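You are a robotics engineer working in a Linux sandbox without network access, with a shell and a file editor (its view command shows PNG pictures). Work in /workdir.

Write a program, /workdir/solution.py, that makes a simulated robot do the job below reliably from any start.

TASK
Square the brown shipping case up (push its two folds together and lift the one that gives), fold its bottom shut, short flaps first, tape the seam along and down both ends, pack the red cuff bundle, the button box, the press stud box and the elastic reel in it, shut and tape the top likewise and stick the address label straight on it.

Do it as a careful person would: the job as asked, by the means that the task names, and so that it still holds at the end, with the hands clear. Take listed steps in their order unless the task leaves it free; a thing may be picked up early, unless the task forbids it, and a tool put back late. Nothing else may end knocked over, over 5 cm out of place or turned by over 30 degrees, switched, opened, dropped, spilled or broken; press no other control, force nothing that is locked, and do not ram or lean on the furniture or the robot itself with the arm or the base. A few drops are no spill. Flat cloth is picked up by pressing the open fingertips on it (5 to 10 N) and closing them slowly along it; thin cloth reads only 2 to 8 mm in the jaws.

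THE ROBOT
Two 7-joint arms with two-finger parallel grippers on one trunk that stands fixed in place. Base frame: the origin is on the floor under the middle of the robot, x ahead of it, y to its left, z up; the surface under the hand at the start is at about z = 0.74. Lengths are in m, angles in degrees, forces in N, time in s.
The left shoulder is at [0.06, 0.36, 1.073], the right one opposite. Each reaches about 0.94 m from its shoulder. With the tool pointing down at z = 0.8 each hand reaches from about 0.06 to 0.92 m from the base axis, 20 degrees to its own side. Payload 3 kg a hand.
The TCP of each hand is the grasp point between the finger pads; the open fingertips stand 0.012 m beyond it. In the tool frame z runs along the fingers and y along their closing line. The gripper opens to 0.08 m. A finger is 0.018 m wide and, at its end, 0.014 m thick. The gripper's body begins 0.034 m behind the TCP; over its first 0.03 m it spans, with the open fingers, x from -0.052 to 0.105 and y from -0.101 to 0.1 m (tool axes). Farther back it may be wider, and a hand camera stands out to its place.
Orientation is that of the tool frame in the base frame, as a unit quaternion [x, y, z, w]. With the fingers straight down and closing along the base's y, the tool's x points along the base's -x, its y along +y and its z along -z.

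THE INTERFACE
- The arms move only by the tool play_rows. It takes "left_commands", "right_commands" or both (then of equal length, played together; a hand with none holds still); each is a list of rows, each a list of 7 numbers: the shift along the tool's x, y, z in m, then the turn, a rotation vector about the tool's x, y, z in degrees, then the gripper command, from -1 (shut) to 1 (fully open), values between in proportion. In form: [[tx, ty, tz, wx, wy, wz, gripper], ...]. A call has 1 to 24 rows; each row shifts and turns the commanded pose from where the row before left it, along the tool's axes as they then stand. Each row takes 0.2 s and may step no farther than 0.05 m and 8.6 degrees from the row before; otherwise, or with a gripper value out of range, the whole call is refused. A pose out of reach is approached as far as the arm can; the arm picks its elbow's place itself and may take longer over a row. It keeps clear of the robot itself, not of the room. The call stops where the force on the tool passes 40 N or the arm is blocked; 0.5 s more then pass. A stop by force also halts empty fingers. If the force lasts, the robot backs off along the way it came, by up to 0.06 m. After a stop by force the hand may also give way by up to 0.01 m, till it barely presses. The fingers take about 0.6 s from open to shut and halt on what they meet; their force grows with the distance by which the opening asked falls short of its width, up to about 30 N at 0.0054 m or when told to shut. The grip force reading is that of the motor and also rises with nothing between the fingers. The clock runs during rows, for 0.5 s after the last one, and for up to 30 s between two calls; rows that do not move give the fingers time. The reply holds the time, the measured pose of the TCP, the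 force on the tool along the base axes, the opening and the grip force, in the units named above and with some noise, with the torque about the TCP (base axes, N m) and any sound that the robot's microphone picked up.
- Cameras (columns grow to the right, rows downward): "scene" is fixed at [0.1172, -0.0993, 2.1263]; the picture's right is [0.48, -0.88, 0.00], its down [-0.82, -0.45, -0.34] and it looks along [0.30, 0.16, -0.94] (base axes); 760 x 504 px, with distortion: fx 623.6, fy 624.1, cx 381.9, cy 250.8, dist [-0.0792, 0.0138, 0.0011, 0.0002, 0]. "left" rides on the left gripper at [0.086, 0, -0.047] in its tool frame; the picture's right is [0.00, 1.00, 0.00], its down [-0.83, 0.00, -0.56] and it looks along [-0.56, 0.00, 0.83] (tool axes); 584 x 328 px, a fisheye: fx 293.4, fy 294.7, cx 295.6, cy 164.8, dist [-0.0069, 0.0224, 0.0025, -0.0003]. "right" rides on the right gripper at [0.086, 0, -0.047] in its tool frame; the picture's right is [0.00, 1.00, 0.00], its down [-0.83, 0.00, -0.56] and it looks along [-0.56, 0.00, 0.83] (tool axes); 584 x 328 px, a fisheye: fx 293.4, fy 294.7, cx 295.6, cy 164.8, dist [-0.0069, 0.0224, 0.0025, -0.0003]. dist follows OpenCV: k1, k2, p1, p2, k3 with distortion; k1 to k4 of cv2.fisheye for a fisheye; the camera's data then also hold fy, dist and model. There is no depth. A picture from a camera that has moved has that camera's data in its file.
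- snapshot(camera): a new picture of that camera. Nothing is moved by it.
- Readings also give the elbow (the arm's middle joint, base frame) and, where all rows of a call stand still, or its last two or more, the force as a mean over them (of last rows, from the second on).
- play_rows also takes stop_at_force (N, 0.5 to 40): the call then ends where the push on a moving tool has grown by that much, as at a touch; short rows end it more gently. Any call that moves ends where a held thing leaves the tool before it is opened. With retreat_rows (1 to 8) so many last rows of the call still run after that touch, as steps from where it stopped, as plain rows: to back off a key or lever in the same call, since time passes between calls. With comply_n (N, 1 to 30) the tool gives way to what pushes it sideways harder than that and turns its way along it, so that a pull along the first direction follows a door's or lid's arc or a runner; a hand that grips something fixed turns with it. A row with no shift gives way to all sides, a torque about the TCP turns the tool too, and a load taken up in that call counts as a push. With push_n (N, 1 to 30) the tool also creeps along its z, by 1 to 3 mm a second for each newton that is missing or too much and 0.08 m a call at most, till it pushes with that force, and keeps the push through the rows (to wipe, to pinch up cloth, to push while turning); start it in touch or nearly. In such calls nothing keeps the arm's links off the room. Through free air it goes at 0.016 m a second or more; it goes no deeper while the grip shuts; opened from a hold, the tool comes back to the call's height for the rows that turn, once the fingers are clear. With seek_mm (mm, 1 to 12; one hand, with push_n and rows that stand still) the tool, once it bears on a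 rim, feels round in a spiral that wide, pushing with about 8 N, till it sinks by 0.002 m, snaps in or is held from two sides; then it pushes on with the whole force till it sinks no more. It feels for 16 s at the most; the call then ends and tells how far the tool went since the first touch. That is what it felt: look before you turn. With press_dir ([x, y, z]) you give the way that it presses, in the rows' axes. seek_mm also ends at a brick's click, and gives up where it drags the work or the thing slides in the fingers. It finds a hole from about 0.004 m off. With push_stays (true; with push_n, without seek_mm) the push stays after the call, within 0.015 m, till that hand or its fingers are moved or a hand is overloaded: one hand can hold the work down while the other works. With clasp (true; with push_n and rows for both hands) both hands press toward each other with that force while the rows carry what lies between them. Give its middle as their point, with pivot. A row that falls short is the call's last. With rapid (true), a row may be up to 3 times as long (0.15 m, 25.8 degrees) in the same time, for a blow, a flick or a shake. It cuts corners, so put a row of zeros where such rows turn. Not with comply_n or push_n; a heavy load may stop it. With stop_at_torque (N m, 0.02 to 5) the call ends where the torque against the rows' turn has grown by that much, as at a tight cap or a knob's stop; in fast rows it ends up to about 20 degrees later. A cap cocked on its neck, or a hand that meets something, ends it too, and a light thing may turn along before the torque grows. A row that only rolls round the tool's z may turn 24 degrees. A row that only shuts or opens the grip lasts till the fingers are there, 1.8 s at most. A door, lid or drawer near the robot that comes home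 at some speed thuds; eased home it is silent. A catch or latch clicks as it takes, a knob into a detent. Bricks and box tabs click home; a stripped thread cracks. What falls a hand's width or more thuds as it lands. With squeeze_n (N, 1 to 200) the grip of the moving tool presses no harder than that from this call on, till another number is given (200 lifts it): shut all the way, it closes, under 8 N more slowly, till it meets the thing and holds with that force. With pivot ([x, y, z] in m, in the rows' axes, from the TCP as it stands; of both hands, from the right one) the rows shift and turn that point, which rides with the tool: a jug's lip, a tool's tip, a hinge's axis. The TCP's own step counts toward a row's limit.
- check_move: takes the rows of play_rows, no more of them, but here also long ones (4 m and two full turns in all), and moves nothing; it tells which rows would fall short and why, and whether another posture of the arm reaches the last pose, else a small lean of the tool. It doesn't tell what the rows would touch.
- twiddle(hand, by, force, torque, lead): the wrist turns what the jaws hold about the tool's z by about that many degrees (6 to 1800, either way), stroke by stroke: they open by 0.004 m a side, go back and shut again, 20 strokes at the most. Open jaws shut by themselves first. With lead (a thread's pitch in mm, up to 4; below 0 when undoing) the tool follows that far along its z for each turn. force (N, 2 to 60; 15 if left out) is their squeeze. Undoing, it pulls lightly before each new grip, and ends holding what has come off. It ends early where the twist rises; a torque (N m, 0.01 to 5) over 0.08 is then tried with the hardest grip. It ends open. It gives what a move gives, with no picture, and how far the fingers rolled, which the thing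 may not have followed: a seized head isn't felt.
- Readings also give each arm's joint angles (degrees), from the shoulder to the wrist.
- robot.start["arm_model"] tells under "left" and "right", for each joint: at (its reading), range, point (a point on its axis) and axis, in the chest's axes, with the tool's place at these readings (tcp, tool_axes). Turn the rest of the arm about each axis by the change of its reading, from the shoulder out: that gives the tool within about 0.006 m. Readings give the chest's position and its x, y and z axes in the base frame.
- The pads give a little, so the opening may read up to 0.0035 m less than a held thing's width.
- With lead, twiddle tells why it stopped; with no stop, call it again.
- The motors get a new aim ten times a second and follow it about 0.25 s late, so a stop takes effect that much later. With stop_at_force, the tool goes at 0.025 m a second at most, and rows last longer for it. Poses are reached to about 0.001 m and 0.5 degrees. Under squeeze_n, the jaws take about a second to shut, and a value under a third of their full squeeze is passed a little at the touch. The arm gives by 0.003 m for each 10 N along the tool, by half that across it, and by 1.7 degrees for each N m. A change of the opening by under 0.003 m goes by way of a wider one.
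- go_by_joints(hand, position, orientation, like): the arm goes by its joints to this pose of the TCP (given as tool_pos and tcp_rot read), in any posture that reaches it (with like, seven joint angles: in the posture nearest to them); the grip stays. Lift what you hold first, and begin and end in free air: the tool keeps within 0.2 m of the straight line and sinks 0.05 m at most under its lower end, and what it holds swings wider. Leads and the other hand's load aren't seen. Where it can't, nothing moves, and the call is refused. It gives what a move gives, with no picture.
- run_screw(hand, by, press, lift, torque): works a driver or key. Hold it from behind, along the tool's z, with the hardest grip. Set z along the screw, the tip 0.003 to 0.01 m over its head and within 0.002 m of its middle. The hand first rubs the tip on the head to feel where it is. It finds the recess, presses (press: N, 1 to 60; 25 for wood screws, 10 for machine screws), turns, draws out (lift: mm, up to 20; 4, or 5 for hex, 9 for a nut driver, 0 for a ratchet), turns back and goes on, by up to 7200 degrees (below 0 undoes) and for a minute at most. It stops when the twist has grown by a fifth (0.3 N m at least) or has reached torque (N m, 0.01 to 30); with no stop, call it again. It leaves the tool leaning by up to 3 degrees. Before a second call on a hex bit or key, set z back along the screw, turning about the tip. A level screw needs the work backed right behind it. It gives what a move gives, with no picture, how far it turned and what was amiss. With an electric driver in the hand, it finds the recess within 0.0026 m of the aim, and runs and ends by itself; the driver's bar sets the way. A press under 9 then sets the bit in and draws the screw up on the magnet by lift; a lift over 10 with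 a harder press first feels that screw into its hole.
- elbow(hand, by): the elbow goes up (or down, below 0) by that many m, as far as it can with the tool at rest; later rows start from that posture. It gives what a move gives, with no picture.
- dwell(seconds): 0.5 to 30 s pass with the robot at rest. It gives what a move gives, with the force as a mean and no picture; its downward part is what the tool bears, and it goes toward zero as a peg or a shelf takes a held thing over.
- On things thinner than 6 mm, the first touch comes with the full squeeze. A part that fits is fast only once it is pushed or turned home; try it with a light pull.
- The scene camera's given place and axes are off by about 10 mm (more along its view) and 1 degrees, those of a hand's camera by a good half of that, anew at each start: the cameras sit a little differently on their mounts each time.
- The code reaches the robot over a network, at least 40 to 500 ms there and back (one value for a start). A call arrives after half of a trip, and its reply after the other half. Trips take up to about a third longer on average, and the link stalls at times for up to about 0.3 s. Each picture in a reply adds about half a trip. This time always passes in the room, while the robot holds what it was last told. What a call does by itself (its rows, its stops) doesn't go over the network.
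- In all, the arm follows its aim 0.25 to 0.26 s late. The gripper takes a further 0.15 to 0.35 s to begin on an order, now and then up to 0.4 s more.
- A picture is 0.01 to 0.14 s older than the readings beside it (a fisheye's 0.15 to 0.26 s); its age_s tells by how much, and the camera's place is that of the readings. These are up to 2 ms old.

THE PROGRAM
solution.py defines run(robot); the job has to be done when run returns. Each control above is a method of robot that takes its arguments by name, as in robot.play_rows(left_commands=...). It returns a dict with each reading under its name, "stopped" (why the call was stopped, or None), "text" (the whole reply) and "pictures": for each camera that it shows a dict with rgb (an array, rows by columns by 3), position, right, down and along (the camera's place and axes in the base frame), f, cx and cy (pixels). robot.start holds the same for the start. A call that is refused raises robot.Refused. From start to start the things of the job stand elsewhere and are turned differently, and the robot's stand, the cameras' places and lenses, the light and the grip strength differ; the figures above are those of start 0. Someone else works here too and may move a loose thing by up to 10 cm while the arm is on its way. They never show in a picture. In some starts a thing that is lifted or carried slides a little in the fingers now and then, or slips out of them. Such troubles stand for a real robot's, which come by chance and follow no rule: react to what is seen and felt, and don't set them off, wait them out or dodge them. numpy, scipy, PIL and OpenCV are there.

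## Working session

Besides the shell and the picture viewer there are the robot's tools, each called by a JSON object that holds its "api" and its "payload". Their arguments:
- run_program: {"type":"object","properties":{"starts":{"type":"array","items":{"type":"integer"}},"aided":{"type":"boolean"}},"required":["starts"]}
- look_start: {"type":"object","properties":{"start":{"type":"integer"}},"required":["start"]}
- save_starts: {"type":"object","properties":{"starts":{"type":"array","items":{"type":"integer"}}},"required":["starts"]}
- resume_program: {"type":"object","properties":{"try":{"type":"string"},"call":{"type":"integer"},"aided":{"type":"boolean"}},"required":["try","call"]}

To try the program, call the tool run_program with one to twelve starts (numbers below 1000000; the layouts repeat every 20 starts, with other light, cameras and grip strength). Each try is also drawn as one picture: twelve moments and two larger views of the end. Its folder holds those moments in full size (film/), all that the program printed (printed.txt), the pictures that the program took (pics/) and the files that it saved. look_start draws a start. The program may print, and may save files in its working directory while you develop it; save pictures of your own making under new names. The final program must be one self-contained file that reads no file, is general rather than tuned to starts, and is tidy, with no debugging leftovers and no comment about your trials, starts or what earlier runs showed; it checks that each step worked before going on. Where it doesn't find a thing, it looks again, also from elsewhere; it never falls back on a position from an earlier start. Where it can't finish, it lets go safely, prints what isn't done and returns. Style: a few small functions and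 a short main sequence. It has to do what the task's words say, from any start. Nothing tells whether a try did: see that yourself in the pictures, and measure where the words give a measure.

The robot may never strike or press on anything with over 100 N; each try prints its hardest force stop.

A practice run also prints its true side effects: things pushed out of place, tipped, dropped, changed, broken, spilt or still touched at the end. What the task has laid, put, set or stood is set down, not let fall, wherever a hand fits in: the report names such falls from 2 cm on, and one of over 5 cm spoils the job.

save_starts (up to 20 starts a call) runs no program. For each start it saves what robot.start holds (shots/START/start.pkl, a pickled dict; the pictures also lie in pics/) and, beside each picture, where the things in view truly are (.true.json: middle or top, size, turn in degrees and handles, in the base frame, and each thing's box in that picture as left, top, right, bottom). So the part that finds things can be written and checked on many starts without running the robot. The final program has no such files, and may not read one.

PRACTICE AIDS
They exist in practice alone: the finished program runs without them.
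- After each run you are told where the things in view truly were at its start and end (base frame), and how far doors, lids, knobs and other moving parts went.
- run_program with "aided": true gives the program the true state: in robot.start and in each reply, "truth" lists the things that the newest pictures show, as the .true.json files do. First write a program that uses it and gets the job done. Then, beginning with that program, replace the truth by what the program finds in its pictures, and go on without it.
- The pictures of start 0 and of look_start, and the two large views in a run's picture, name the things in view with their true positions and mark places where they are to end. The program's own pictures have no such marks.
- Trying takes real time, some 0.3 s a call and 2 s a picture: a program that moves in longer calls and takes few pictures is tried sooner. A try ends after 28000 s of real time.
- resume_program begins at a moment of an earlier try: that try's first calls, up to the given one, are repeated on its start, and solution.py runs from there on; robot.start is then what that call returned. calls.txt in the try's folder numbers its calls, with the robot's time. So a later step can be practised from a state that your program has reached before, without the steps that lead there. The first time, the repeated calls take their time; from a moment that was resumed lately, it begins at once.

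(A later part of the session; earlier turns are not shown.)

View /workdir/v/a.png

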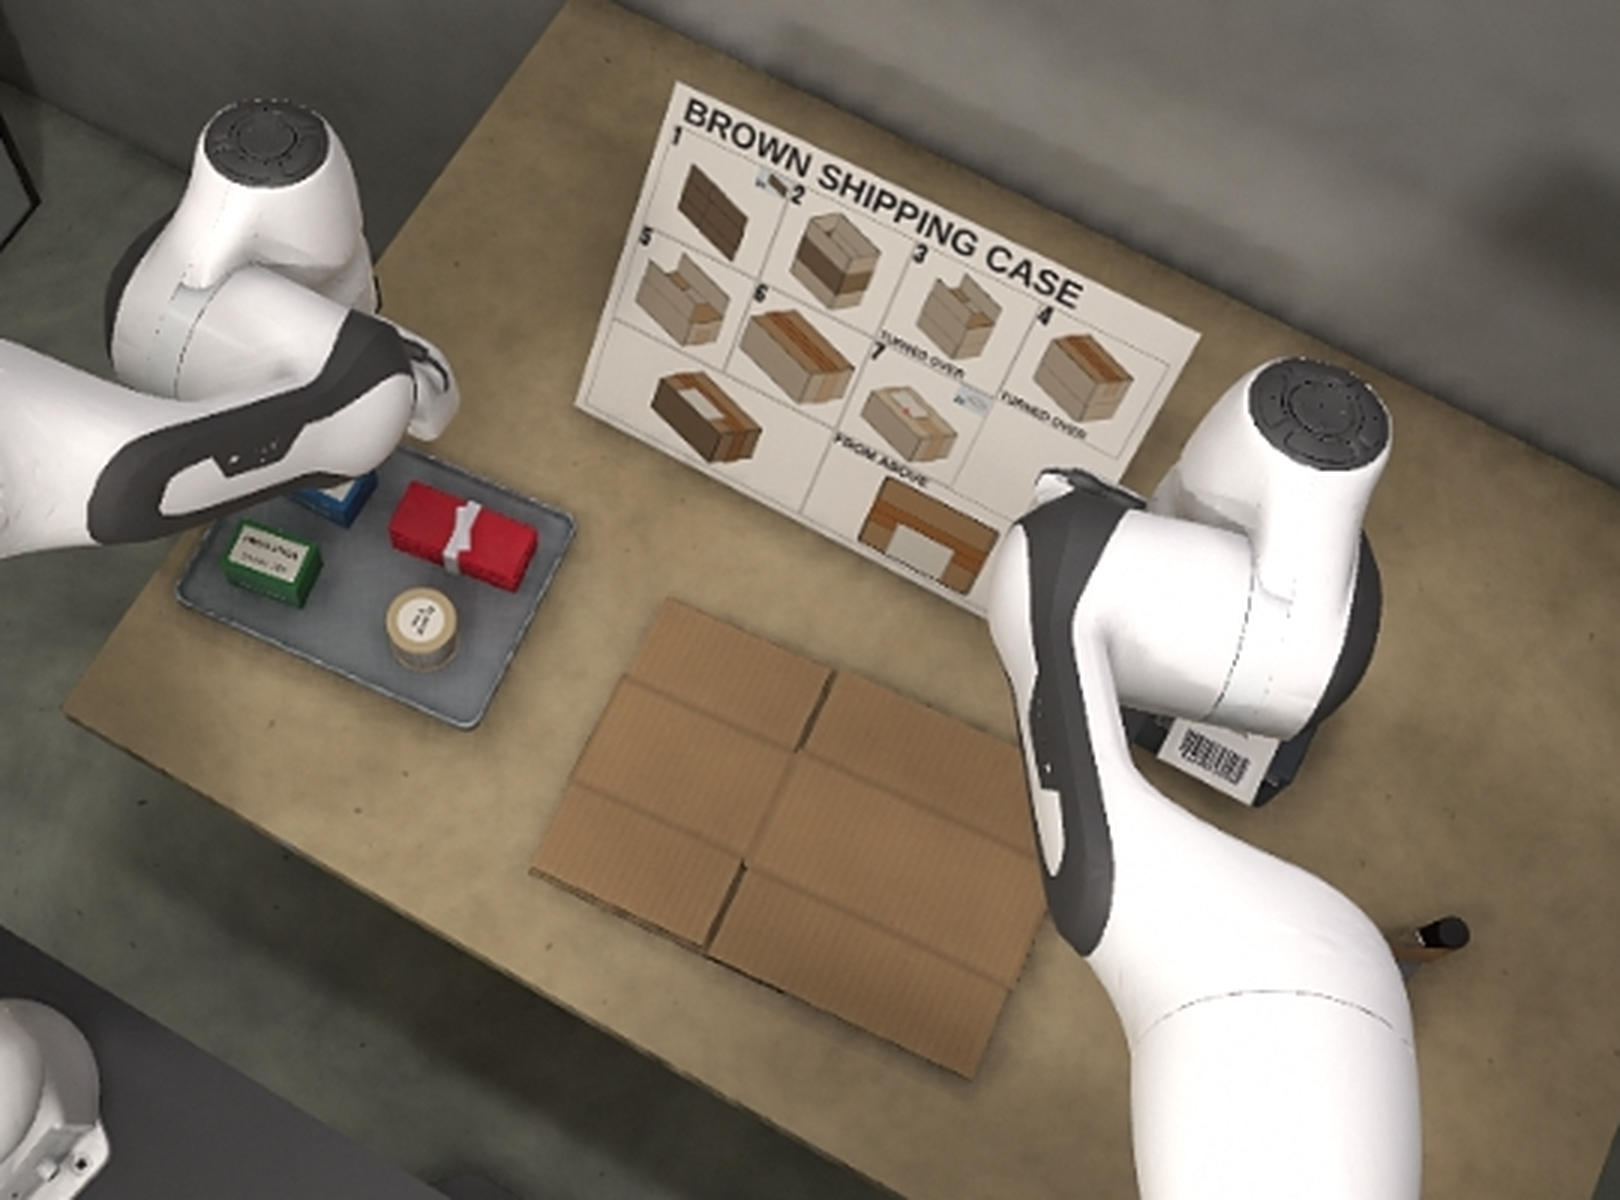

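View /workdir/v/sc0.png

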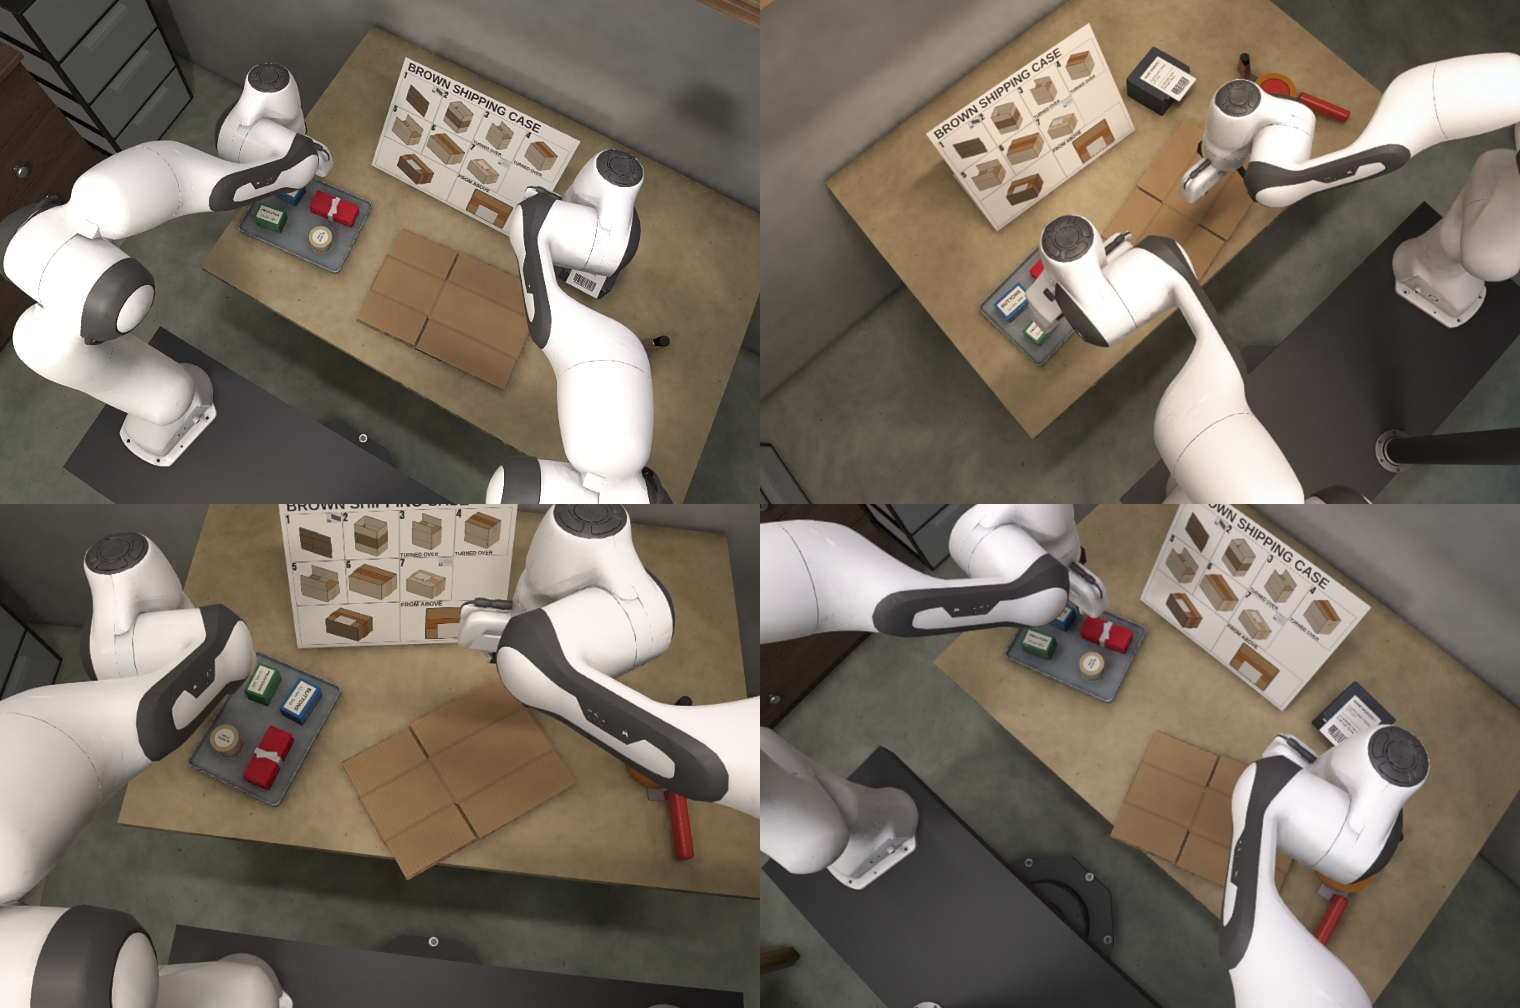

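View /workdir/v/sc4.png

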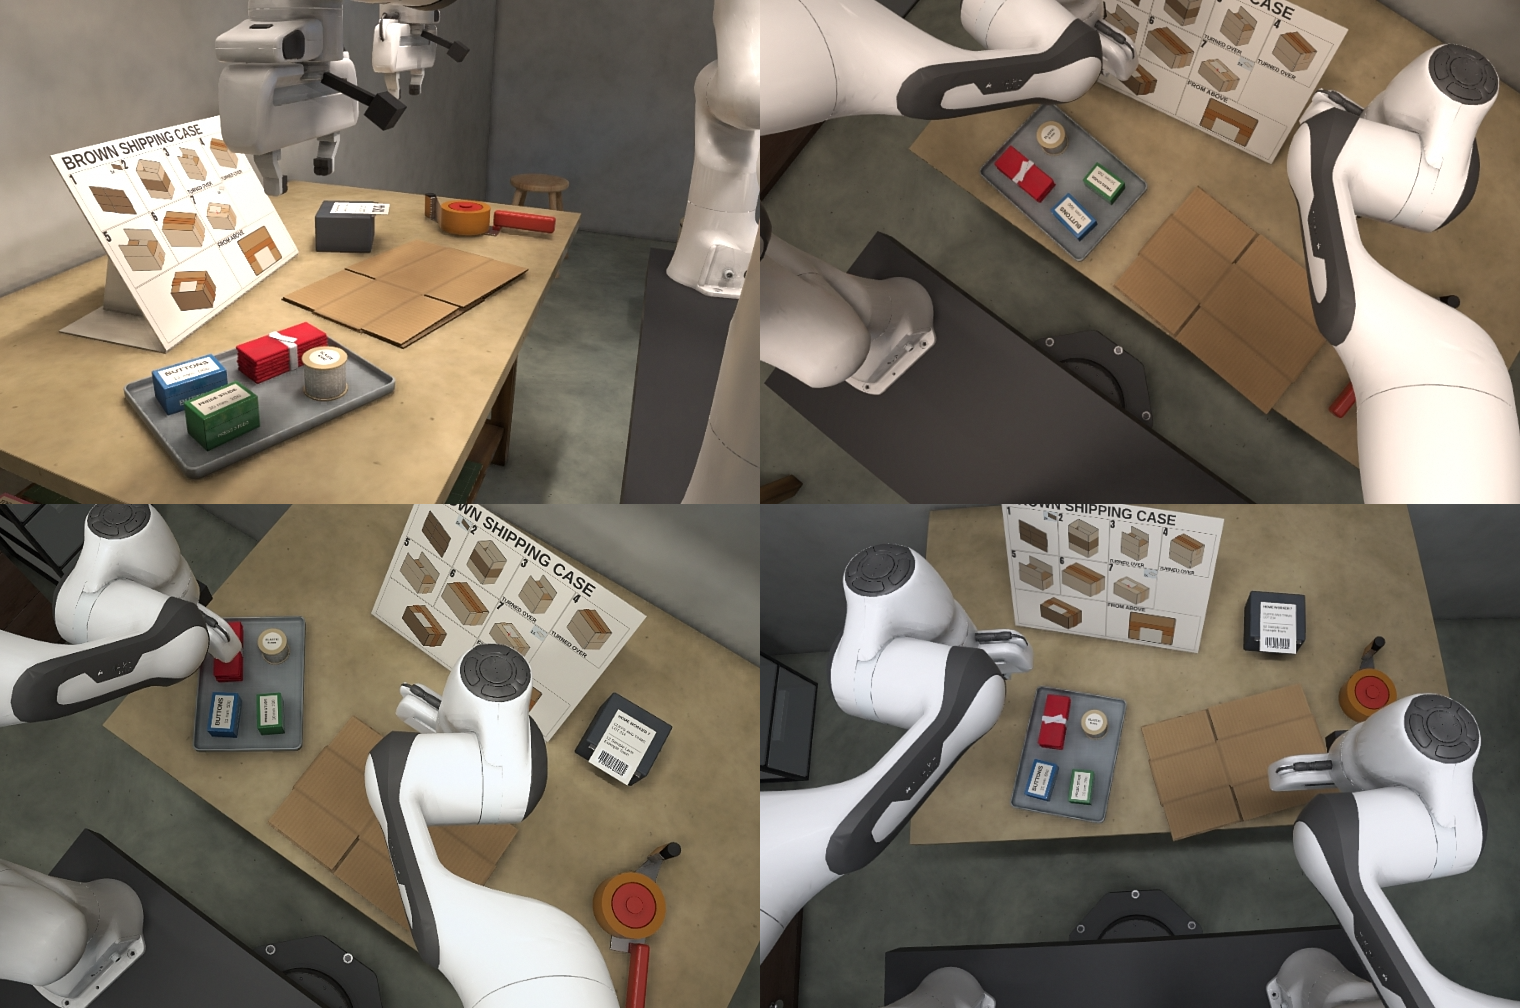

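View /workdir/v/sc8.png

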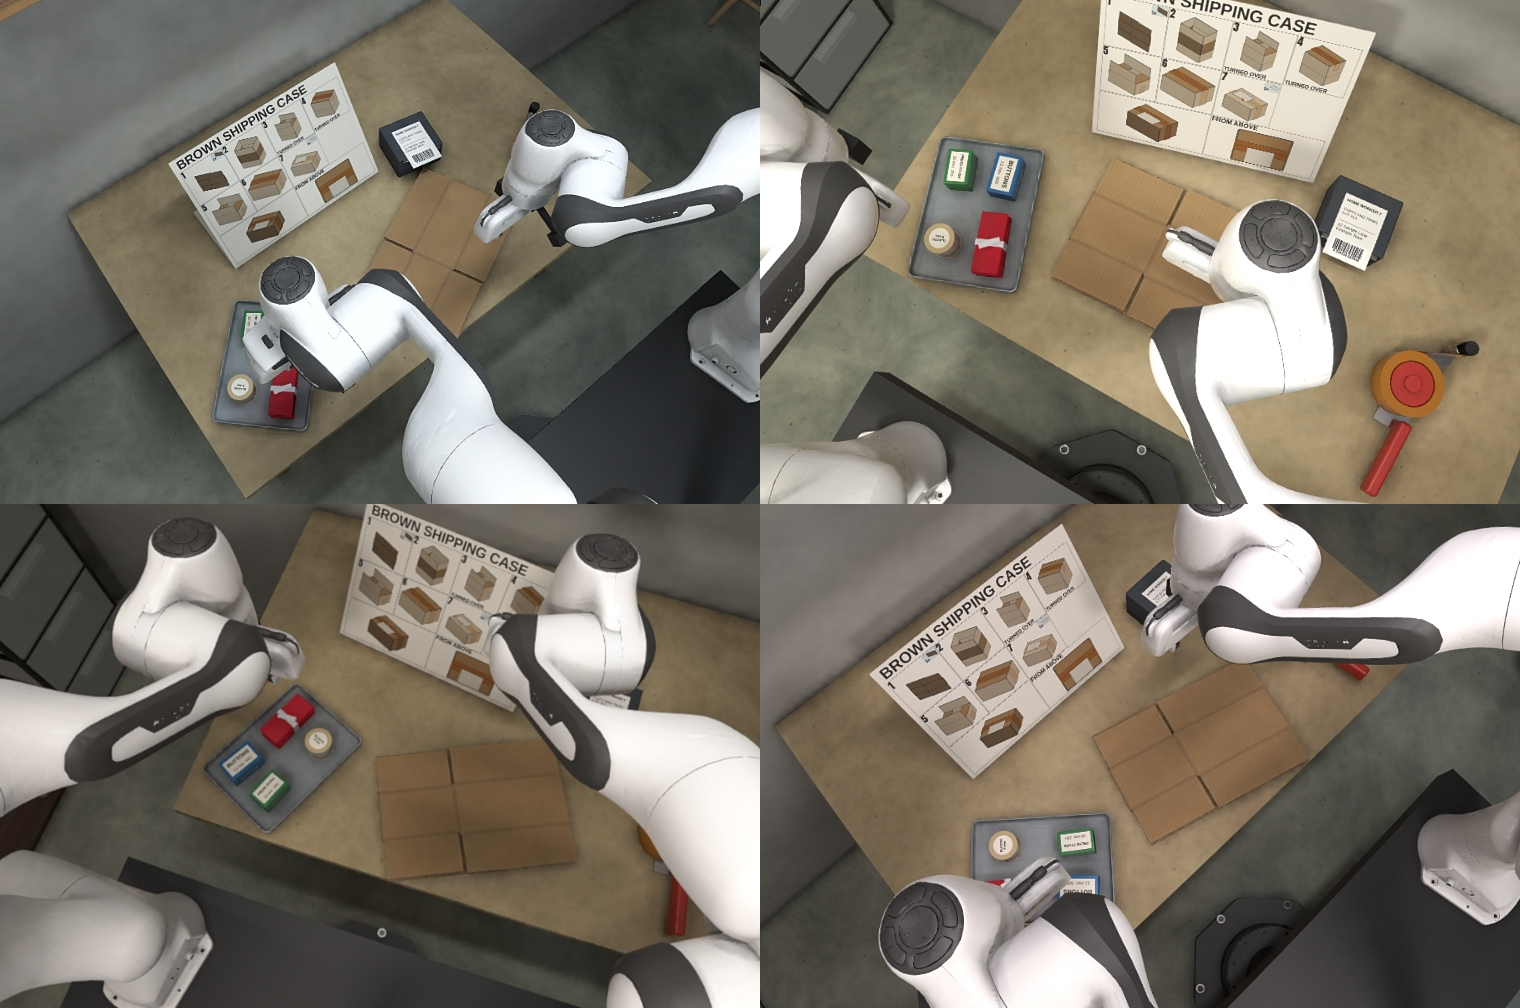

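View /workdir/v/sc12.png

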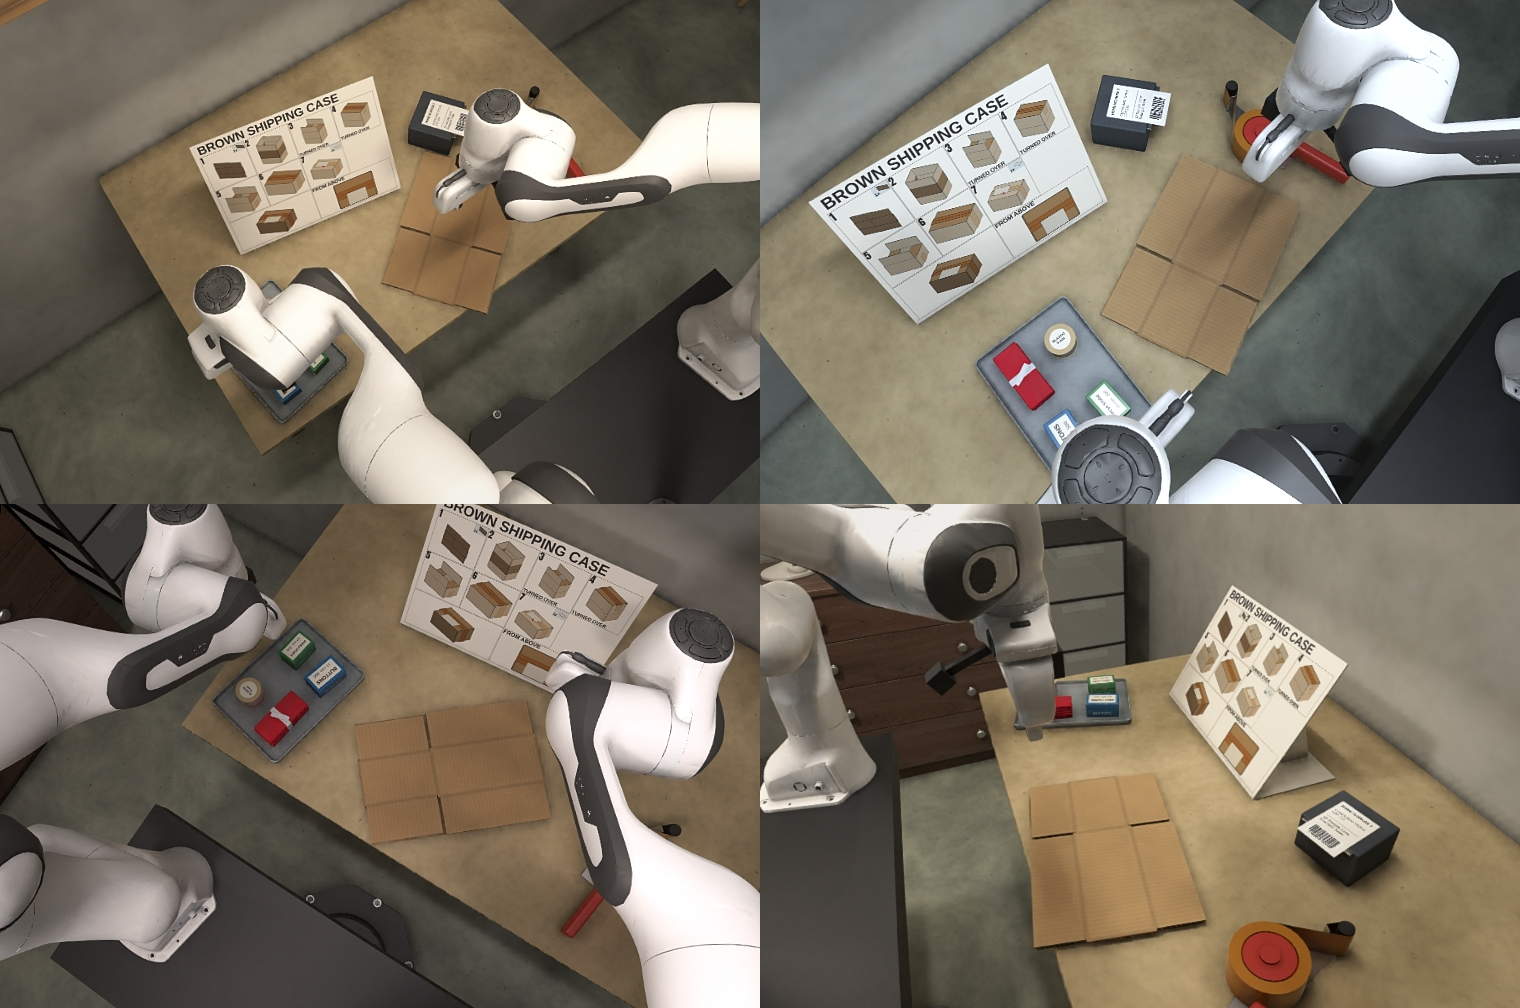

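View /workdir/v/sc16.png

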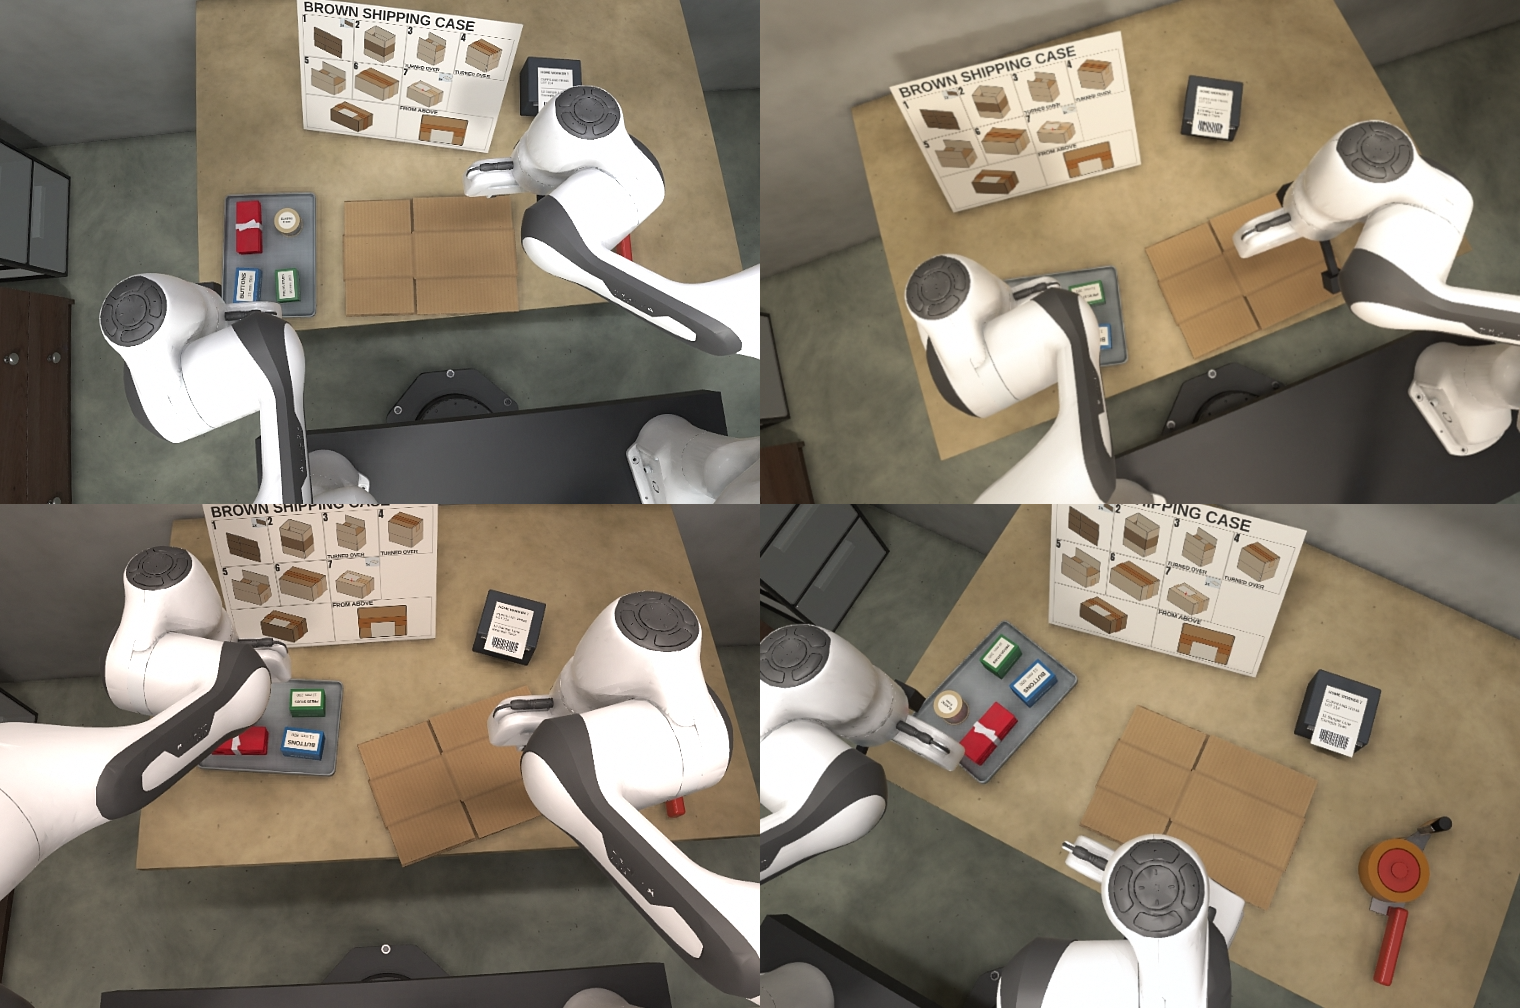

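```bash
cd /workdir; cat > tr.py <<'E'
import json,pickle
names=set()
for i in range(20):
    T={}
    for c in ['scene','left','right']:
        for t in json.load(open(f'shots/{i}/pics/000_{c}.true.json'))['things']:
            T[t['name']]=t; names.add(t['name'])
    d=pickle.load(open(f'shots/{i}/start.pkl','rb'))
    s=f'{i} '
    for n in ['brown shipping case','tape gun','address label','label feeder','grey trims tray','shipping case leaflet']:
        for k in T:
            if k==n or (n=='tape gun' and 'tape' in k): s+=f"{k[-6:]}:{T[k]['centre']} {T[k].get('yaw')} | "
    print(s, T['brown shipping case']['size'], d['pictures']['scene']['position'], d['arm_model']['left']['point'][0], d['chest position'])
print(names)
E
python3 tr.py; python3 -c "
import json
for t in json.load(open('/workdir/shots/6/pics/000_scene.true.json'))['things']:
    if 'tape' in t['name']: print(t)
"
```

```text
0 g case:[0.533, 0.014, 0.742] -86.0 |  label:[0.751, -0.3, 0.815] -90.0 | feeder:[0.777, -0.3, 0.777] -90.0 | s tray:[0.558, 0.346, 0.748] -175.0 | eaflet:[0.857, 0.07, 0.873] -90.0 |  [0.22, 0.101, 0.004] [ 0.1172 -0.0993  2.1263] [0.06, 0.36, 0.0] [0.0, 0.0001, 1.073]
1 g case:[0.525, 0.005, 0.742] -76.0 |  label:[0.794, -0.236, 0.815] -77.0 | s tray:[0.593, 0.316, 0.748] -174.0 |  [0.22, 0.101, 0.004] [0.2044 0.3846 2.0999] [0.06, 0.36, 0.0] [-0.0, -0.0, 1.0729]
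2 g case:[0.454, 0.087, 0.742] -54.0 |  label:[0.713, -0.165, 0.815] -55.0 | feeder:[0.734, -0.15, 0.777] -55.0 | s tray:[0.549, 0.402, 0.748] 71.0 |  [0.22, 0.101, 0.004] [0.1459 0.1068 1.7756] [0.06, 0.36, 0.0] [0.0001, 0.0, 1.0729]
3 g case:[0.507, -0.087, 0.742] -72.0 | pe gun:[0.591, -0.441, 0.769] 9.0 |  label:[0.853, -0.254, 0.815] -96.0 | s tray:[0.627, 0.326, 0.748] -164.0 |  [0.22, 0.101, 0.004] [ 0.3422 -0.1162  1.8074] [0.06, 0.36, 0.0] [-0.0001, 0.0, 1.073]
4 g case:[0.559, -0.027, 0.742] -106.0 |  label:[0.716, -0.269, 0.815] -69.0 | feeder:[0.74, -0.26, 0.777] -69.0 | s tray:[0.581, 0.289, 0.748] 154.0 |  [0.22, 0.101, 0.004] [0.1842 0.833  1.1556] [0.06, 0.36, 0.0] [-0.0001, 0.0, 1.0731]
5 g case:[0.459, -0.061, 0.742] -95.0 | pe gun:[0.535, -0.403, 0.769] -6.0 |  label:[0.744, -0.197, 0.815] -90.0 | feeder:[0.77, -0.197, 0.777] -90.0 | s tray:[0.453, 0.254, 0.748] -6.0 | eaflet:[0.774, 0.164, 0.873] -82.0 |  [0.22, 0.101, 0.004] [ 0.2978 -0.0459  1.7504] [0.06, 0.36, 0.0] [0.0001, -0.0001, 1.0731]
6 g case:[0.48, 0.116, 0.742] -92.0 |  label:[0.807, -0.216, 0.815] -89.0 | s tray:[0.553, 0.414, 0.748] -55.0 |  [0.22, 0.101, 0.004] [ 0.3177 -0.0548  1.8404] [0.06, 0.36, 0.0] [-0.0, -0.0, 1.0731]
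7 g case:[0.504, -0.179, 0.742] -78.0 |  label:[0.788, -0.35, 0.815] -97.0 | s tray:[0.554, 0.106, 0.748] -103.0 |  [0.22, 0.101, 0.004] [ 0.3118 -0.032   1.7654] [0.06, 0.36, 0.0] [0.0, 0.0001, 1.0731]
8 g case:[0.577, 0.064, 0.742] -65.0 |  label:[0.833, -0.115, 0.815] -101.0 | s tray:[0.624, 0.457, 0.748] 47.0 |  [0.22, 0.101, 0.004] [0.1896 0.4841 2.0606] [0.06, 0.36, 0.0] [0.0, 0.0, 1.073]
9 g case:[0.586, 0.205, 0.742] -87.0 |  label:[0.764, -0.12, 0.815] -86.0 | s tray:[0.494, 0.482, 0.748] 110.0 |  [0.22, 0.101, 0.004] [0.3818 0.0698 1.7887] [0.06, 0.36, 0.0] [0.0, 0.0, 1.0728]
10 g case:[0.432, -0.054, 0.742] -67.0 |  label:[0.702, -0.321, 0.815] -95.0 | feeder:[0.727, -0.323, 0.777] -95.0 | s tray:[0.449, 0.276, 0.748] -116.0 | eaflet:[0.819, 0.039, 0.873] -100.0 |  [0.22, 0.101, 0.004] [ 0.1321 -0.0421  1.8012] [0.06, 0.36, 0.0] [-0.0001, -0.0001, 1.073]
11 g case:[0.567, -0.063, 0.742] -104.0 |  label:[0.808, -0.303, 0.815] -85.0 | feeder:[0.833, -0.301, 0.777] -85.0 | s tray:[0.576, 0.256, 0.748] -39.0 |  [0.22, 0.101, 0.004] [0.3813 0.18   1.8006] [0.06, 0.36, 0.0] [0.0, -0.0, 1.0728]
12 g case:[0.557, 0.01, 0.742] -53.0 |  label:[0.826, -0.197, 0.815] -55.0 | s tray:[0.6, 0.451, 0.748] -81.0 |  [0.22, 0.101, 0.004] [0.1736 0.4315 2.1094] [0.06, 0.36, 0.0] [0.0, 0.0001, 1.073]
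13 g case:[0.603, -0.003, 0.742] -72.0 | pe gun:[0.676, -0.349, 0.769] 9.0 |  label:[0.916, -0.2, 0.815] -56.0 | s tray:[0.64, 0.272, 0.748] -97.0 |  [0.22, 0.101, 0.004] [0.4721 0.2779 1.7583] [0.06, 0.36, 0.0] [0.0001, -0.0002, 1.0732]
14 g case:[0.492, 0.071, 0.742] -50.0 | pe gun:[0.528, -0.344, 0.769] -11.0 |  label:[0.784, -0.246, 0.815] -119.0 | feeder:[0.806, -0.259, 0.777] -119.0 | s tray:[0.513, 0.395, 0.748] 78.0 | eaflet:[0.883, 0.074, 0.873] -85.0 |  [0.22, 0.101, 0.004] [0.2838 0.0256 1.8376] [0.06, 0.36, 0.0] [0.0001, -0.0, 1.0731]
15 g case:[0.522, 0.045, 0.742] -101.0 |  label:[0.853, -0.194, 0.815] -78.0 | s tray:[0.587, 0.448, 0.748] 73.0 |  [0.22, 0.101, 0.004] [ 0.3291 -0.6388  1.4215] [0.06, 0.36, 0.0] [-0.0, -0.0002, 1.0729]
16 g case:[0.516, 0.173, 0.742] -93.0 | pe gun:[0.556, -0.306, 0.769] -5.0 |  label:[0.833, -0.207, 0.815] -98.0 | s tray:[0.543, 0.441, 0.748] -94.0 |  [0.22, 0.101, 0.004] [0.332  0.2271 1.8393] [0.06, 0.36, 0.0] [-0.0, -0.0, 1.073]
17 g case:[0.414, 0.015, 0.742] -87.0 |  label:[0.746, -0.107, 0.815] -119.0 | s tray:[0.453, 0.35, 0.748] -13.0 |  [0.22, 0.101, 0.004] [0.2857 0.233  1.7836] [0.06, 0.36, 0.0] [0.0001, -0.0001, 1.073]
18 g case:[0.509, -0.11, 0.742] -73.0 |  label:[0.798, -0.282, 0.815] -110.0 | s tray:[0.649, 0.197, 0.748] -6.0 | eaflet:[0.921, 0.068, 0.873] -89.0 |  [0.22, 0.101, 0.004] [ 0.2285 -0.0036  1.7481] [0.06, 0.36, 0.0] [0.0, 0.0001, 1.073]
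19 g case:[0.697, -0.041, 0.742] -88.0 |  label:[0.931, -0.273, 0.815] -83.0 | s tray:[0.703, 0.319, 0.748] 77.0 |  [0.22, 0.101, 0.004] [ 0.5092 -0.1105  1.7959] [0.06, 0.36, 0.0] [-0.0001, -0.0, 1.0731]
{'brown shipping case left top flap', 'label feeder', 'brown shipping case left bottom flap', 'red cuff bundle', 'brown shipping case inside', 'brown shipping case left wall', 'address label', 'button box', 'brown shipping case back top flap', 'red tape gun', 'brown shipping case', 'brown shipping case back wall', 'press stud box', 'elastic reel', 'brown shipping case right wall', 'grey trims tray', 'shipping case leaflet', 'brown shipping case front bottom flap', 'brown shipping case back bottom flap', 'brown shipping case right bottom flap', 'brown shipping case front top flap'}
```

```bash
cd /workdir; python3 -c "
import json
for i,c in [(3,'right'),(3,'scene'),(5,'right'),(16,'right')]:
  for t in json.load(open(f'/workdir/shots/{i}/pics/000_{c}.true.json'))['things']:
    if 'tape' in t['name']: print(t)
"
mkdir -p dev; cat > dev/base.py <<'E'
import numpy as np, cv2, json, pickle
from scipy.spatial.transform import Rotation as Rot, Slerp
np.set_printoptions(precision=4, suppress=True, linewidth=160)
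A = lambda *v: np.array(v, float)
UP = A(0, 0, 1)
def unit(v):
    v = np.asarray(v, float); return v / np.linalg.norm(v)
def rot(axis, deg):
    return Rot.from_rotvec(unit(axis) * np.radians(deg)).as_matrix()
def frame(z, x=None, y=None):
    z = unit(z)
    if x is not None:
        x = unit(np.asarray(x, float) - z * np.dot(x, z)); y = np.cross(z, x)
    else:
        y = unit(np.asarray(y, float) - z * np.dot(y, z)); x = np.cross(y, z)
    return np.column_stack([x, y, z])
DOWN = frame([0, 0, -1], x=[-1, 0, 0])

class Bot:
    def __init__(s, robot):
        s.r = robot; s.truth = {}; s.n = 0
        s.take(robot.start)
        s.grip = {h: min(1, s.gap(h) / 0.04 - 1) if s.gap(h) > 0.075 else -1 for h in ('left', 'right')}
    def take(s, rep):
        if 'left_tool_pos' in rep: s.last = rep
        for t in rep.get('truth', []) or []:
            s.truth[t['name']] = t
        return rep
    def pos(s, h): return np.array(s.last[h + '_tool_pos'])
    def R(s, h): return Rot.from_quat(s.last[h + '_tcp_rot']).as_matrix()
    def force(s, h): return np.array(s.last[h + '_force'])
    def torque(s, h): return np.array(s.last[h + '_ft_torque'])
    def gap(s, h): return s.last[h + '_finger_gap']
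    def q(s, h): return np.array(s.last[h + '_joint angles'])
    def show(s, tag=''):
        for h in ('left', 'right'):
            print(tag, h[0], s.pos(h), 'F', s.force(h), 'T', s.torque(h), 'gap', s.gap(h), 'q', s.q(h).round(0), s.last['stopped'] or '')
    def steps(s, p0, R0, p1, R1, v, w):
        ang = np.degrees(Rot.from_matrix(R0.T @ R1).magnitude())
        return max(1, int(np.ceil(max(np.linalg.norm(p1 - p0) / v, ang / w))))
    def path(s, v=0.04, w=8.0, pre={}, **kw):
        """kw: left=[(p,R[,grip]),...], right=..., others go to play_rows"""
        way = {h: kw.pop(h) for h in ('left', 'right') if h in kw}
        cur = {h: pre.get(h, (s.pos(h), s.R(h))) for h in way}
        rows = {h: [] for h in way}
        for i in range(len(next(iter(way.values())))):
            n = max(s.steps(*cur[h], np.asarray(way[h][i][0]), way[h][i][1], v, w) for h in way)
            for h in way:
                p0, R0 = cur[h]; p1, R1 = np.asarray(way[h][i][0], float), way[h][i][1]
                if len(way[h][i]) > 2: s.grip[h] = way[h][i][2]
                rv = Rot.from_matrix(R0.T @ R1).as_rotvec() / n
                Rk = R0
                for k in range(n):
                    rows[h].append([*map(float, Rk.T @ (p1 - p0) / n), *map(float, np.degrees(rv)), float(s.grip[h])])
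                    Rk = Rk @ Rot.from_rotvec(rv).as_matrix()
                cur[h] = (p1, R1)
        N = len(next(iter(rows.values())))
        for k in range(0, N, 24):
            rep = s.take(s.r.play_rows(**{h + '_commands': rows[h][k:k + 24] for h in rows}, **kw))
            if rep['stopped']: break
        return rep
    def go(s, h, p, R=None, **kw):
        return s.path(**{h: [(p, s.R(h) if R is None else R)]}, **kw)
    def jaws(s, h, g, n=4, **kw):
        s.grip[h] = g
        return s.take(s.r.play_rows(**{h + '_commands': [[0, 0, 0, 0, 0, 0, float(g)]] * n}, **kw))
    def joints(s, h, p, R, like=None):
        kw = {} if like is None else {'like': [float(a) for a in like]}
        return s.take(s.r.go_by_joints(hand=h, position=[float(a) for a in p], orientation=[float(a) for a in Rot.from_matrix(R).as_quat()], **kw))
    def snap(s, cam):
        return s.take(s.r.snapshot(camera=cam))['pictures'][cam]
    def look(s, h, target, along, dist, down_hint):
        """put the hand camera at target - along*dist"""
        along = unit(along)
        C = frame(along, y=down_hint)  # x=right,y=down,z=along
        Ct = np.column_stack([[0, 1, 0], unit([-0.829, 0, -0.559]), unit([-0.559, 0, 0.829])])
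        R = C @ Ct.T
        p = np.asarray(target) - along * dist - R @ A(0.086, 0, -0.047)
        return p, R
E
cat > dev/e1.py <<'E'
import time
def run(robot):
    b = Bot(robot)
    print(robot.start.keys()); print([a for a in dir(robot) if a[0]!='_'])
    for t in b.truth.values(): print(t)
    t0=time.time()
    rep = b.go('right', b.pos('right') + A(-0.05, 0, 0.03))
    print(time.time()-t0, rep.keys(), list(rep['pictures'].keys()), rep['text'])
    L = b.truth['shipping case leaflet']; c = np.array(L['centre']); yaw = L['yaw']
    fw = rot(UP, yaw + 90) @ A(1, 0, 0); lf = np.cross(UP, fw)
    n = unit(-fw * 0.87 + UP * 0.5); up = np.cross(lf, n); up *= np.sign(up[2])
    b.go('right', A(0.45,-0.35,1.1))
    for dy, dz in [(0, 0), (0.1, 0.06), (-0.1, 0.06), (0.1, -0.03), (-0.1, -0.04)]:
        tgt = c - fw * 0.02 + lf * dy + up * dz
        p, R = b.look('left', tgt, unit(-n - UP*0.1), 0.2 if dy else 0.27, up)
        print(p, R[:,2])
        rep = b.go('left', p, R); b.show()
        b.snap('left')
    b.go('left', A(0.45,0.35,1.1), DOWN)
    G = b.truth['red tape gun']; c = np.array(G['centre'])
    for tgt, al, d, hint in [(c, [0, 0, -1], 0.25, [1, 0, 0]), (c + A(0.1, 0, 0), [0, 0, -1], 0.16, [1, 0, 0]), (c + A(0.1, 0, 0), [0, -0.7, -0.7], 0.16, [0, -1, 0]), (c + A(0.1, 0, 0), [0, 0.7, -0.7], 0.16, [0, 1, 0]), (c + A(0.1, 0, 0), [0.6, 0, -0.7], 0.2, [1, 0, 0])]:
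        p, R = b.look('right', tgt, al, d, hint)
        b.go('right', A(p[0],p[1],max(p[2],0.95)), R)
        b.go('right', p, R); b.show()
        b.snap('right')
        b.go('right', b.pos('right')+UP*0.1)
    b.go('right', b.pos('right'), DOWN)
    c = np.array(b.truth['address label']['centre'])
    for al, d in [([0, 0, -1], 0.18), ([0.85, 0, -0.5], 0.2)]:
        p, R = b.look('right', c, al, d, [1, 0, 1])
        b.go('right', p, R); b.show(); b.snap('right')
    for t in b.truth.values(): print(t)
E
cat dev/base.py dev/e1.py > solution.py
```

```text
{'name': 'red tape gun', 'centre': [0.591, -0.441, 0.769], 'size': [0.307, 0.125, 0.058], 'yaw': 9.0, 'tilt': 0, 'foot_top_z': [0.74, 0.798], 'handles': [[0.501, -0.472, 0.769]], 'box': [31, -85, 213, 192]}
{'name': 'red tape gun', 'centre': [0.591, -0.441, 0.769], 'size': [0.307, 0.125, 0.058], 'yaw': 9.0, 'tilt': 0, 'foot_top_z': [0.74, 0.798], 'handles': [[0.501, -0.472, 0.769]], 'box': [553, 328, 643, 443]}
{'name': 'red tape gun', 'centre': [0.535, -0.403, 0.769], 'size': [0.307, 0.125, 0.058], 'yaw': -6.0, 'tilt': 0, 'foot_top_z': [0.74, 0.798], 'handles': [[0.44, -0.41, 0.769]], 'box': [-30, -168, 180, 114]}
{'name': 'red tape gun', 'centre': [0.556, -0.306, 0.769], 'size': [0.307, 0.125, 0.058], 'yaw': -5.0, 'tilt': 0, 'foot_top_z': [0.74, 0.798], 'handles': [[0.462, -0.315, 0.769]], 'box': [14, -64, 163, 189]}
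```

{"api": "run_program", "payload": {"starts": [5], "aided": true}}

```text
start 5: the program ran to its end; ended at 47 s after 38 calls; force stops 0; side effects: none; picture: runs/002_start5/film.png
truly, at the start (base frame, m): brown shipping case middle [0.459, -0.061, 0.742], turned -95.0 degrees; red cuff bundle middle [0.417, 0.316, 0.762], turned -4.0 degrees; brown shipping case inside top [0.414, -0.058, 0.818], turned -95.0 degrees; button box middle [0.403, 0.189, 0.762], turned 80.0 degrees; press stud box middle [0.488, 0.18, 0.764], turned 88.0 degrees; elastic reel middle [0.503, 0.314, 0.766], turned -6.0 degrees; address label middle [0.744, -0.197, 0.815], turned -90.0 degrees; shipping case leaflet middle [0.774, 0.164, 0.873], turned -82.0 degrees; label feeder middle [0.77, -0.197, 0.777], turned -90.0 degrees; grey trims tray middle [0.453, 0.254, 0.748], turned -6.0 degrees; brown shipping case back top flap middle [0.535, -0.218, 0.751], turned to 0.0 degrees (shut 90.0, open 0.0); brown shipping case front top flap middle [0.547, -0.068, 0.742], turned to 0.0 degrees (shut 90.0, open 0.0); brown shipping case left top flap middle [0.546, -0.033, 0.748], turned to 0.0 degrees (shut 90.0, open 0.0); brown shipping case back wall middle [0.446, -0.211, 0.751], turned to 178.0 degrees (shut 90.0, open 0.0); brown shipping case left wall middle [0.461, -0.026, 0.748], turned to 2.0 degrees (shut 90.0, open 0.0); red tape gun middle [0.535, -0.403, 0.769], turned -6.0 degrees
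truly, at the end (base frame, m): red cuff bundle middle [0.417, 0.316, 0.762], turned -4.0 degrees; brown shipping case inside top [0.414, -0.058, 0.818], turned -95.0 degrees; button box middle [0.403, 0.189, 0.762], turned 80.0 degrees; press stud box middle [0.488, 0.18, 0.764], turned 88.0 degrees; elastic reel middle [0.503, 0.314, 0.766], turned -6.0 degrees; address label middle [0.744, -0.197, 0.815], turned -90.0 degrees; label feeder middle [0.77, -0.197, 0.777], turned -90.0 degrees; brown shipping case back top flap middle [0.535, -0.218, 0.751], turned to 0.0 degrees (shut 90.0, open 0.0); brown shipping case front top flap middle [0.547, -0.068, 0.742], turned to 0.0 degrees (shut 90.0, open 0.0); brown shipping case left top flap middle [0.546, -0.033, 0.748], turned to 0.0 degrees (shut 90.0, open 0.0); red tape gun middle [0.535, -0.403, 0.769], turned -6.0 degrees; brown shipping case back wall middle [0.446, -0.211, 0.751], turned to 178.0 degrees (shut 90.0, open 0.0); brown shipping case left wall middle [0.461, -0.026, 0.748], turned to 2.0 degrees (shut 90.0, open 0.0); brown shipping case back bottom flap middle [0.358, -0.203, 0.751], turned to 0.0 degrees (shut 90.0, open 0.0); grey trims tray middle [0.453, 0.254, 0.748], turned -6.0 degrees; brown shipping case front bottom flap middle [0.37, -0.054, 0.742], turned to 0.0 degrees (shut 90.0, open 0.0)
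truly, parts that move: brown shipping case back top flap turns from 90 (shut) to 0 (open) degrees: 0 at the start, 0 to 0 on the way, 0 at the end; brown shipping case front top flap turns from 90 (shut) to 0 (open) degrees: 0 at the start, 0 to 0 on the way, 0 at the end; brown shipping case left top flap turns from 90 (shut) to 0 (open) degrees: 0 at the start, 0 to 0 on the way, 0 at the end; brown shipping case back wall turns from 90 (shut) to 0 (open) degrees: 178 at the start, 178 to 178 on the way, 178 at the end; brown shipping case left wall turns from 90 (shut) to 0 (open) degrees: 2 at the start, 2 to 2 on the way, 2 at the end; brown shipping case back bottom flap turns from 90 (shut) to 0 (open) degrees: 0 at the start, 0 to 0 on the way, 0 at the end; brown shipping case left bottom flap turns from 90 (shut) to 0 (open) degrees: 0 at the start, 0 to 0 on the way, 0 at the end; brown shipping case right top flap turns from 90 (shut) to 0 (open) degrees: -0 at the start, -0 to -0 on the way, -0 at the end
': [0.08, 1.0, 0.0], 'pivot': [0.497, -0.215, 0.751], 'now': 0.0, 'shut_open': [90.0, 0.0]}
{'name': 'brown shipping case front top flap', 'centre': [0.547, -0.068, 0.742], 'handles': [[0.577, -0.071, 0.742]], 'moves': 'turns', 'axis': [-0.08, -1.0, 0.0], 'pivot': [0.509, -0.065, 0.742], 'now': 0.0, 'shut_open': [90.0, 0.0]}
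{'name': 'brown shipping case left top flap', 'centre': [0.546, -0.033, 0.748], 'handles': [[0.576, -0.035, 0.748]], 'moves': 'turns', 'axis': [0.08, 1.0, -0.03], 'pivot': [0.508, -0.03, 0.748], 'now': 0.0, 'shut_open': [90.0, 0.0]}
{'name': 'brown shipping case back wall', 'centre': [0.446, -0.211, 0.751], 'moves': 'turns', 'axis': [-1.0, 0.08, 0.0], 'pivot': [0.438, -0.32, 0.749], 'now': 178.0, 'shut_open': [90.0, 0.0]}
{'name': 'brown shipping case left wall', 'centre': [0.461, -0.026, 0.748], 'moves': 'turns', 'axis': [-1.0, 0.08, 0.0], 'pivot': [0.455, -0.101, 0.749], 'now': 2.0, 'shut_open': [90.0, 0.0]}
{'name': 'red tape gun', 'centre': [0.535, -0.403, 0.769], 'size': [0.307, 0.125, 0.058], 'yaw': -6.0, 'tilt': 0, 'foot_top_z': [0.74, 0.798], 'handles': [[0.44, -0.41, 0.769]]}
{'name': 'brown shipping case back bottom flap', 'centre': [0.358, -0.203, 0.751], 'handles': [[0.325, -0.237, 0.751]], 'moves': 'turns', 'axis': [-0.08, -1.0, 0.0], 'pivot': [0.396, -0.207, 0.751], 'now': 0.0, 'shut_open': [90.0, 0.0]}
{'name': 'brown shipping case left bottom flap', 'centre': [0.377, -0.019, 0.748], 'handles': [[0.345, -0.041, 0.749]], 'moves': 'turns', 'axis': [-0.08, -1.0, 0.03], 'pivot': [0.415, -0.022, 0.748], 'now': 0.0, 'shut_open': [90.0, 0.0]}
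{'name': 'brown shipping case right top flap', 'centre': [0.528, -0.252, 0.744], 'handles': [[0.558, -0.255, 0.744]], 'moves': 'turns', 'axis': [-0.08, -1.0, 0.03], 'pivot': [0.49, -0.249, 0.744], 'now': -0.0, 'shut_open': [90.0, 0.0]}
{'name': 'brown shipping case right wall', 'centre': [0.444, -0.246, 0.744], 'moves': 'turns', 'axis': [-1.0, 0.08, 0.0], 'pivot': [0.45, -0.171, 0.743], 'now': 2.0, 'shut_open': [90.0, 0.0]}
{'name': 'brown shipping case right bottom flap', 'centre': [0.359, -0.239, 0.744], 'handles': [[0.331, -0.212, 0.744]], 'moves': 'turns', 'axis': [0.08, 1.0, -0.03], 'pivot': [0.397, -0.242, 0.744], 'now': -0.0, 'shut_open': [90.0, 0.0]}
{'name': 'brown shipping case front bottom flap', 'centre': [0.37, -0.054, 0.742], 'handles': [[0.343, -0.016, 0.742]], 'moves': 'turns', 'axis': [0.08, 1.0, 0.0], 'pivot': [0.408, -0.057, 0.742], 'now': 0.0, 'shut_open': [90.0, 0.0]}
```

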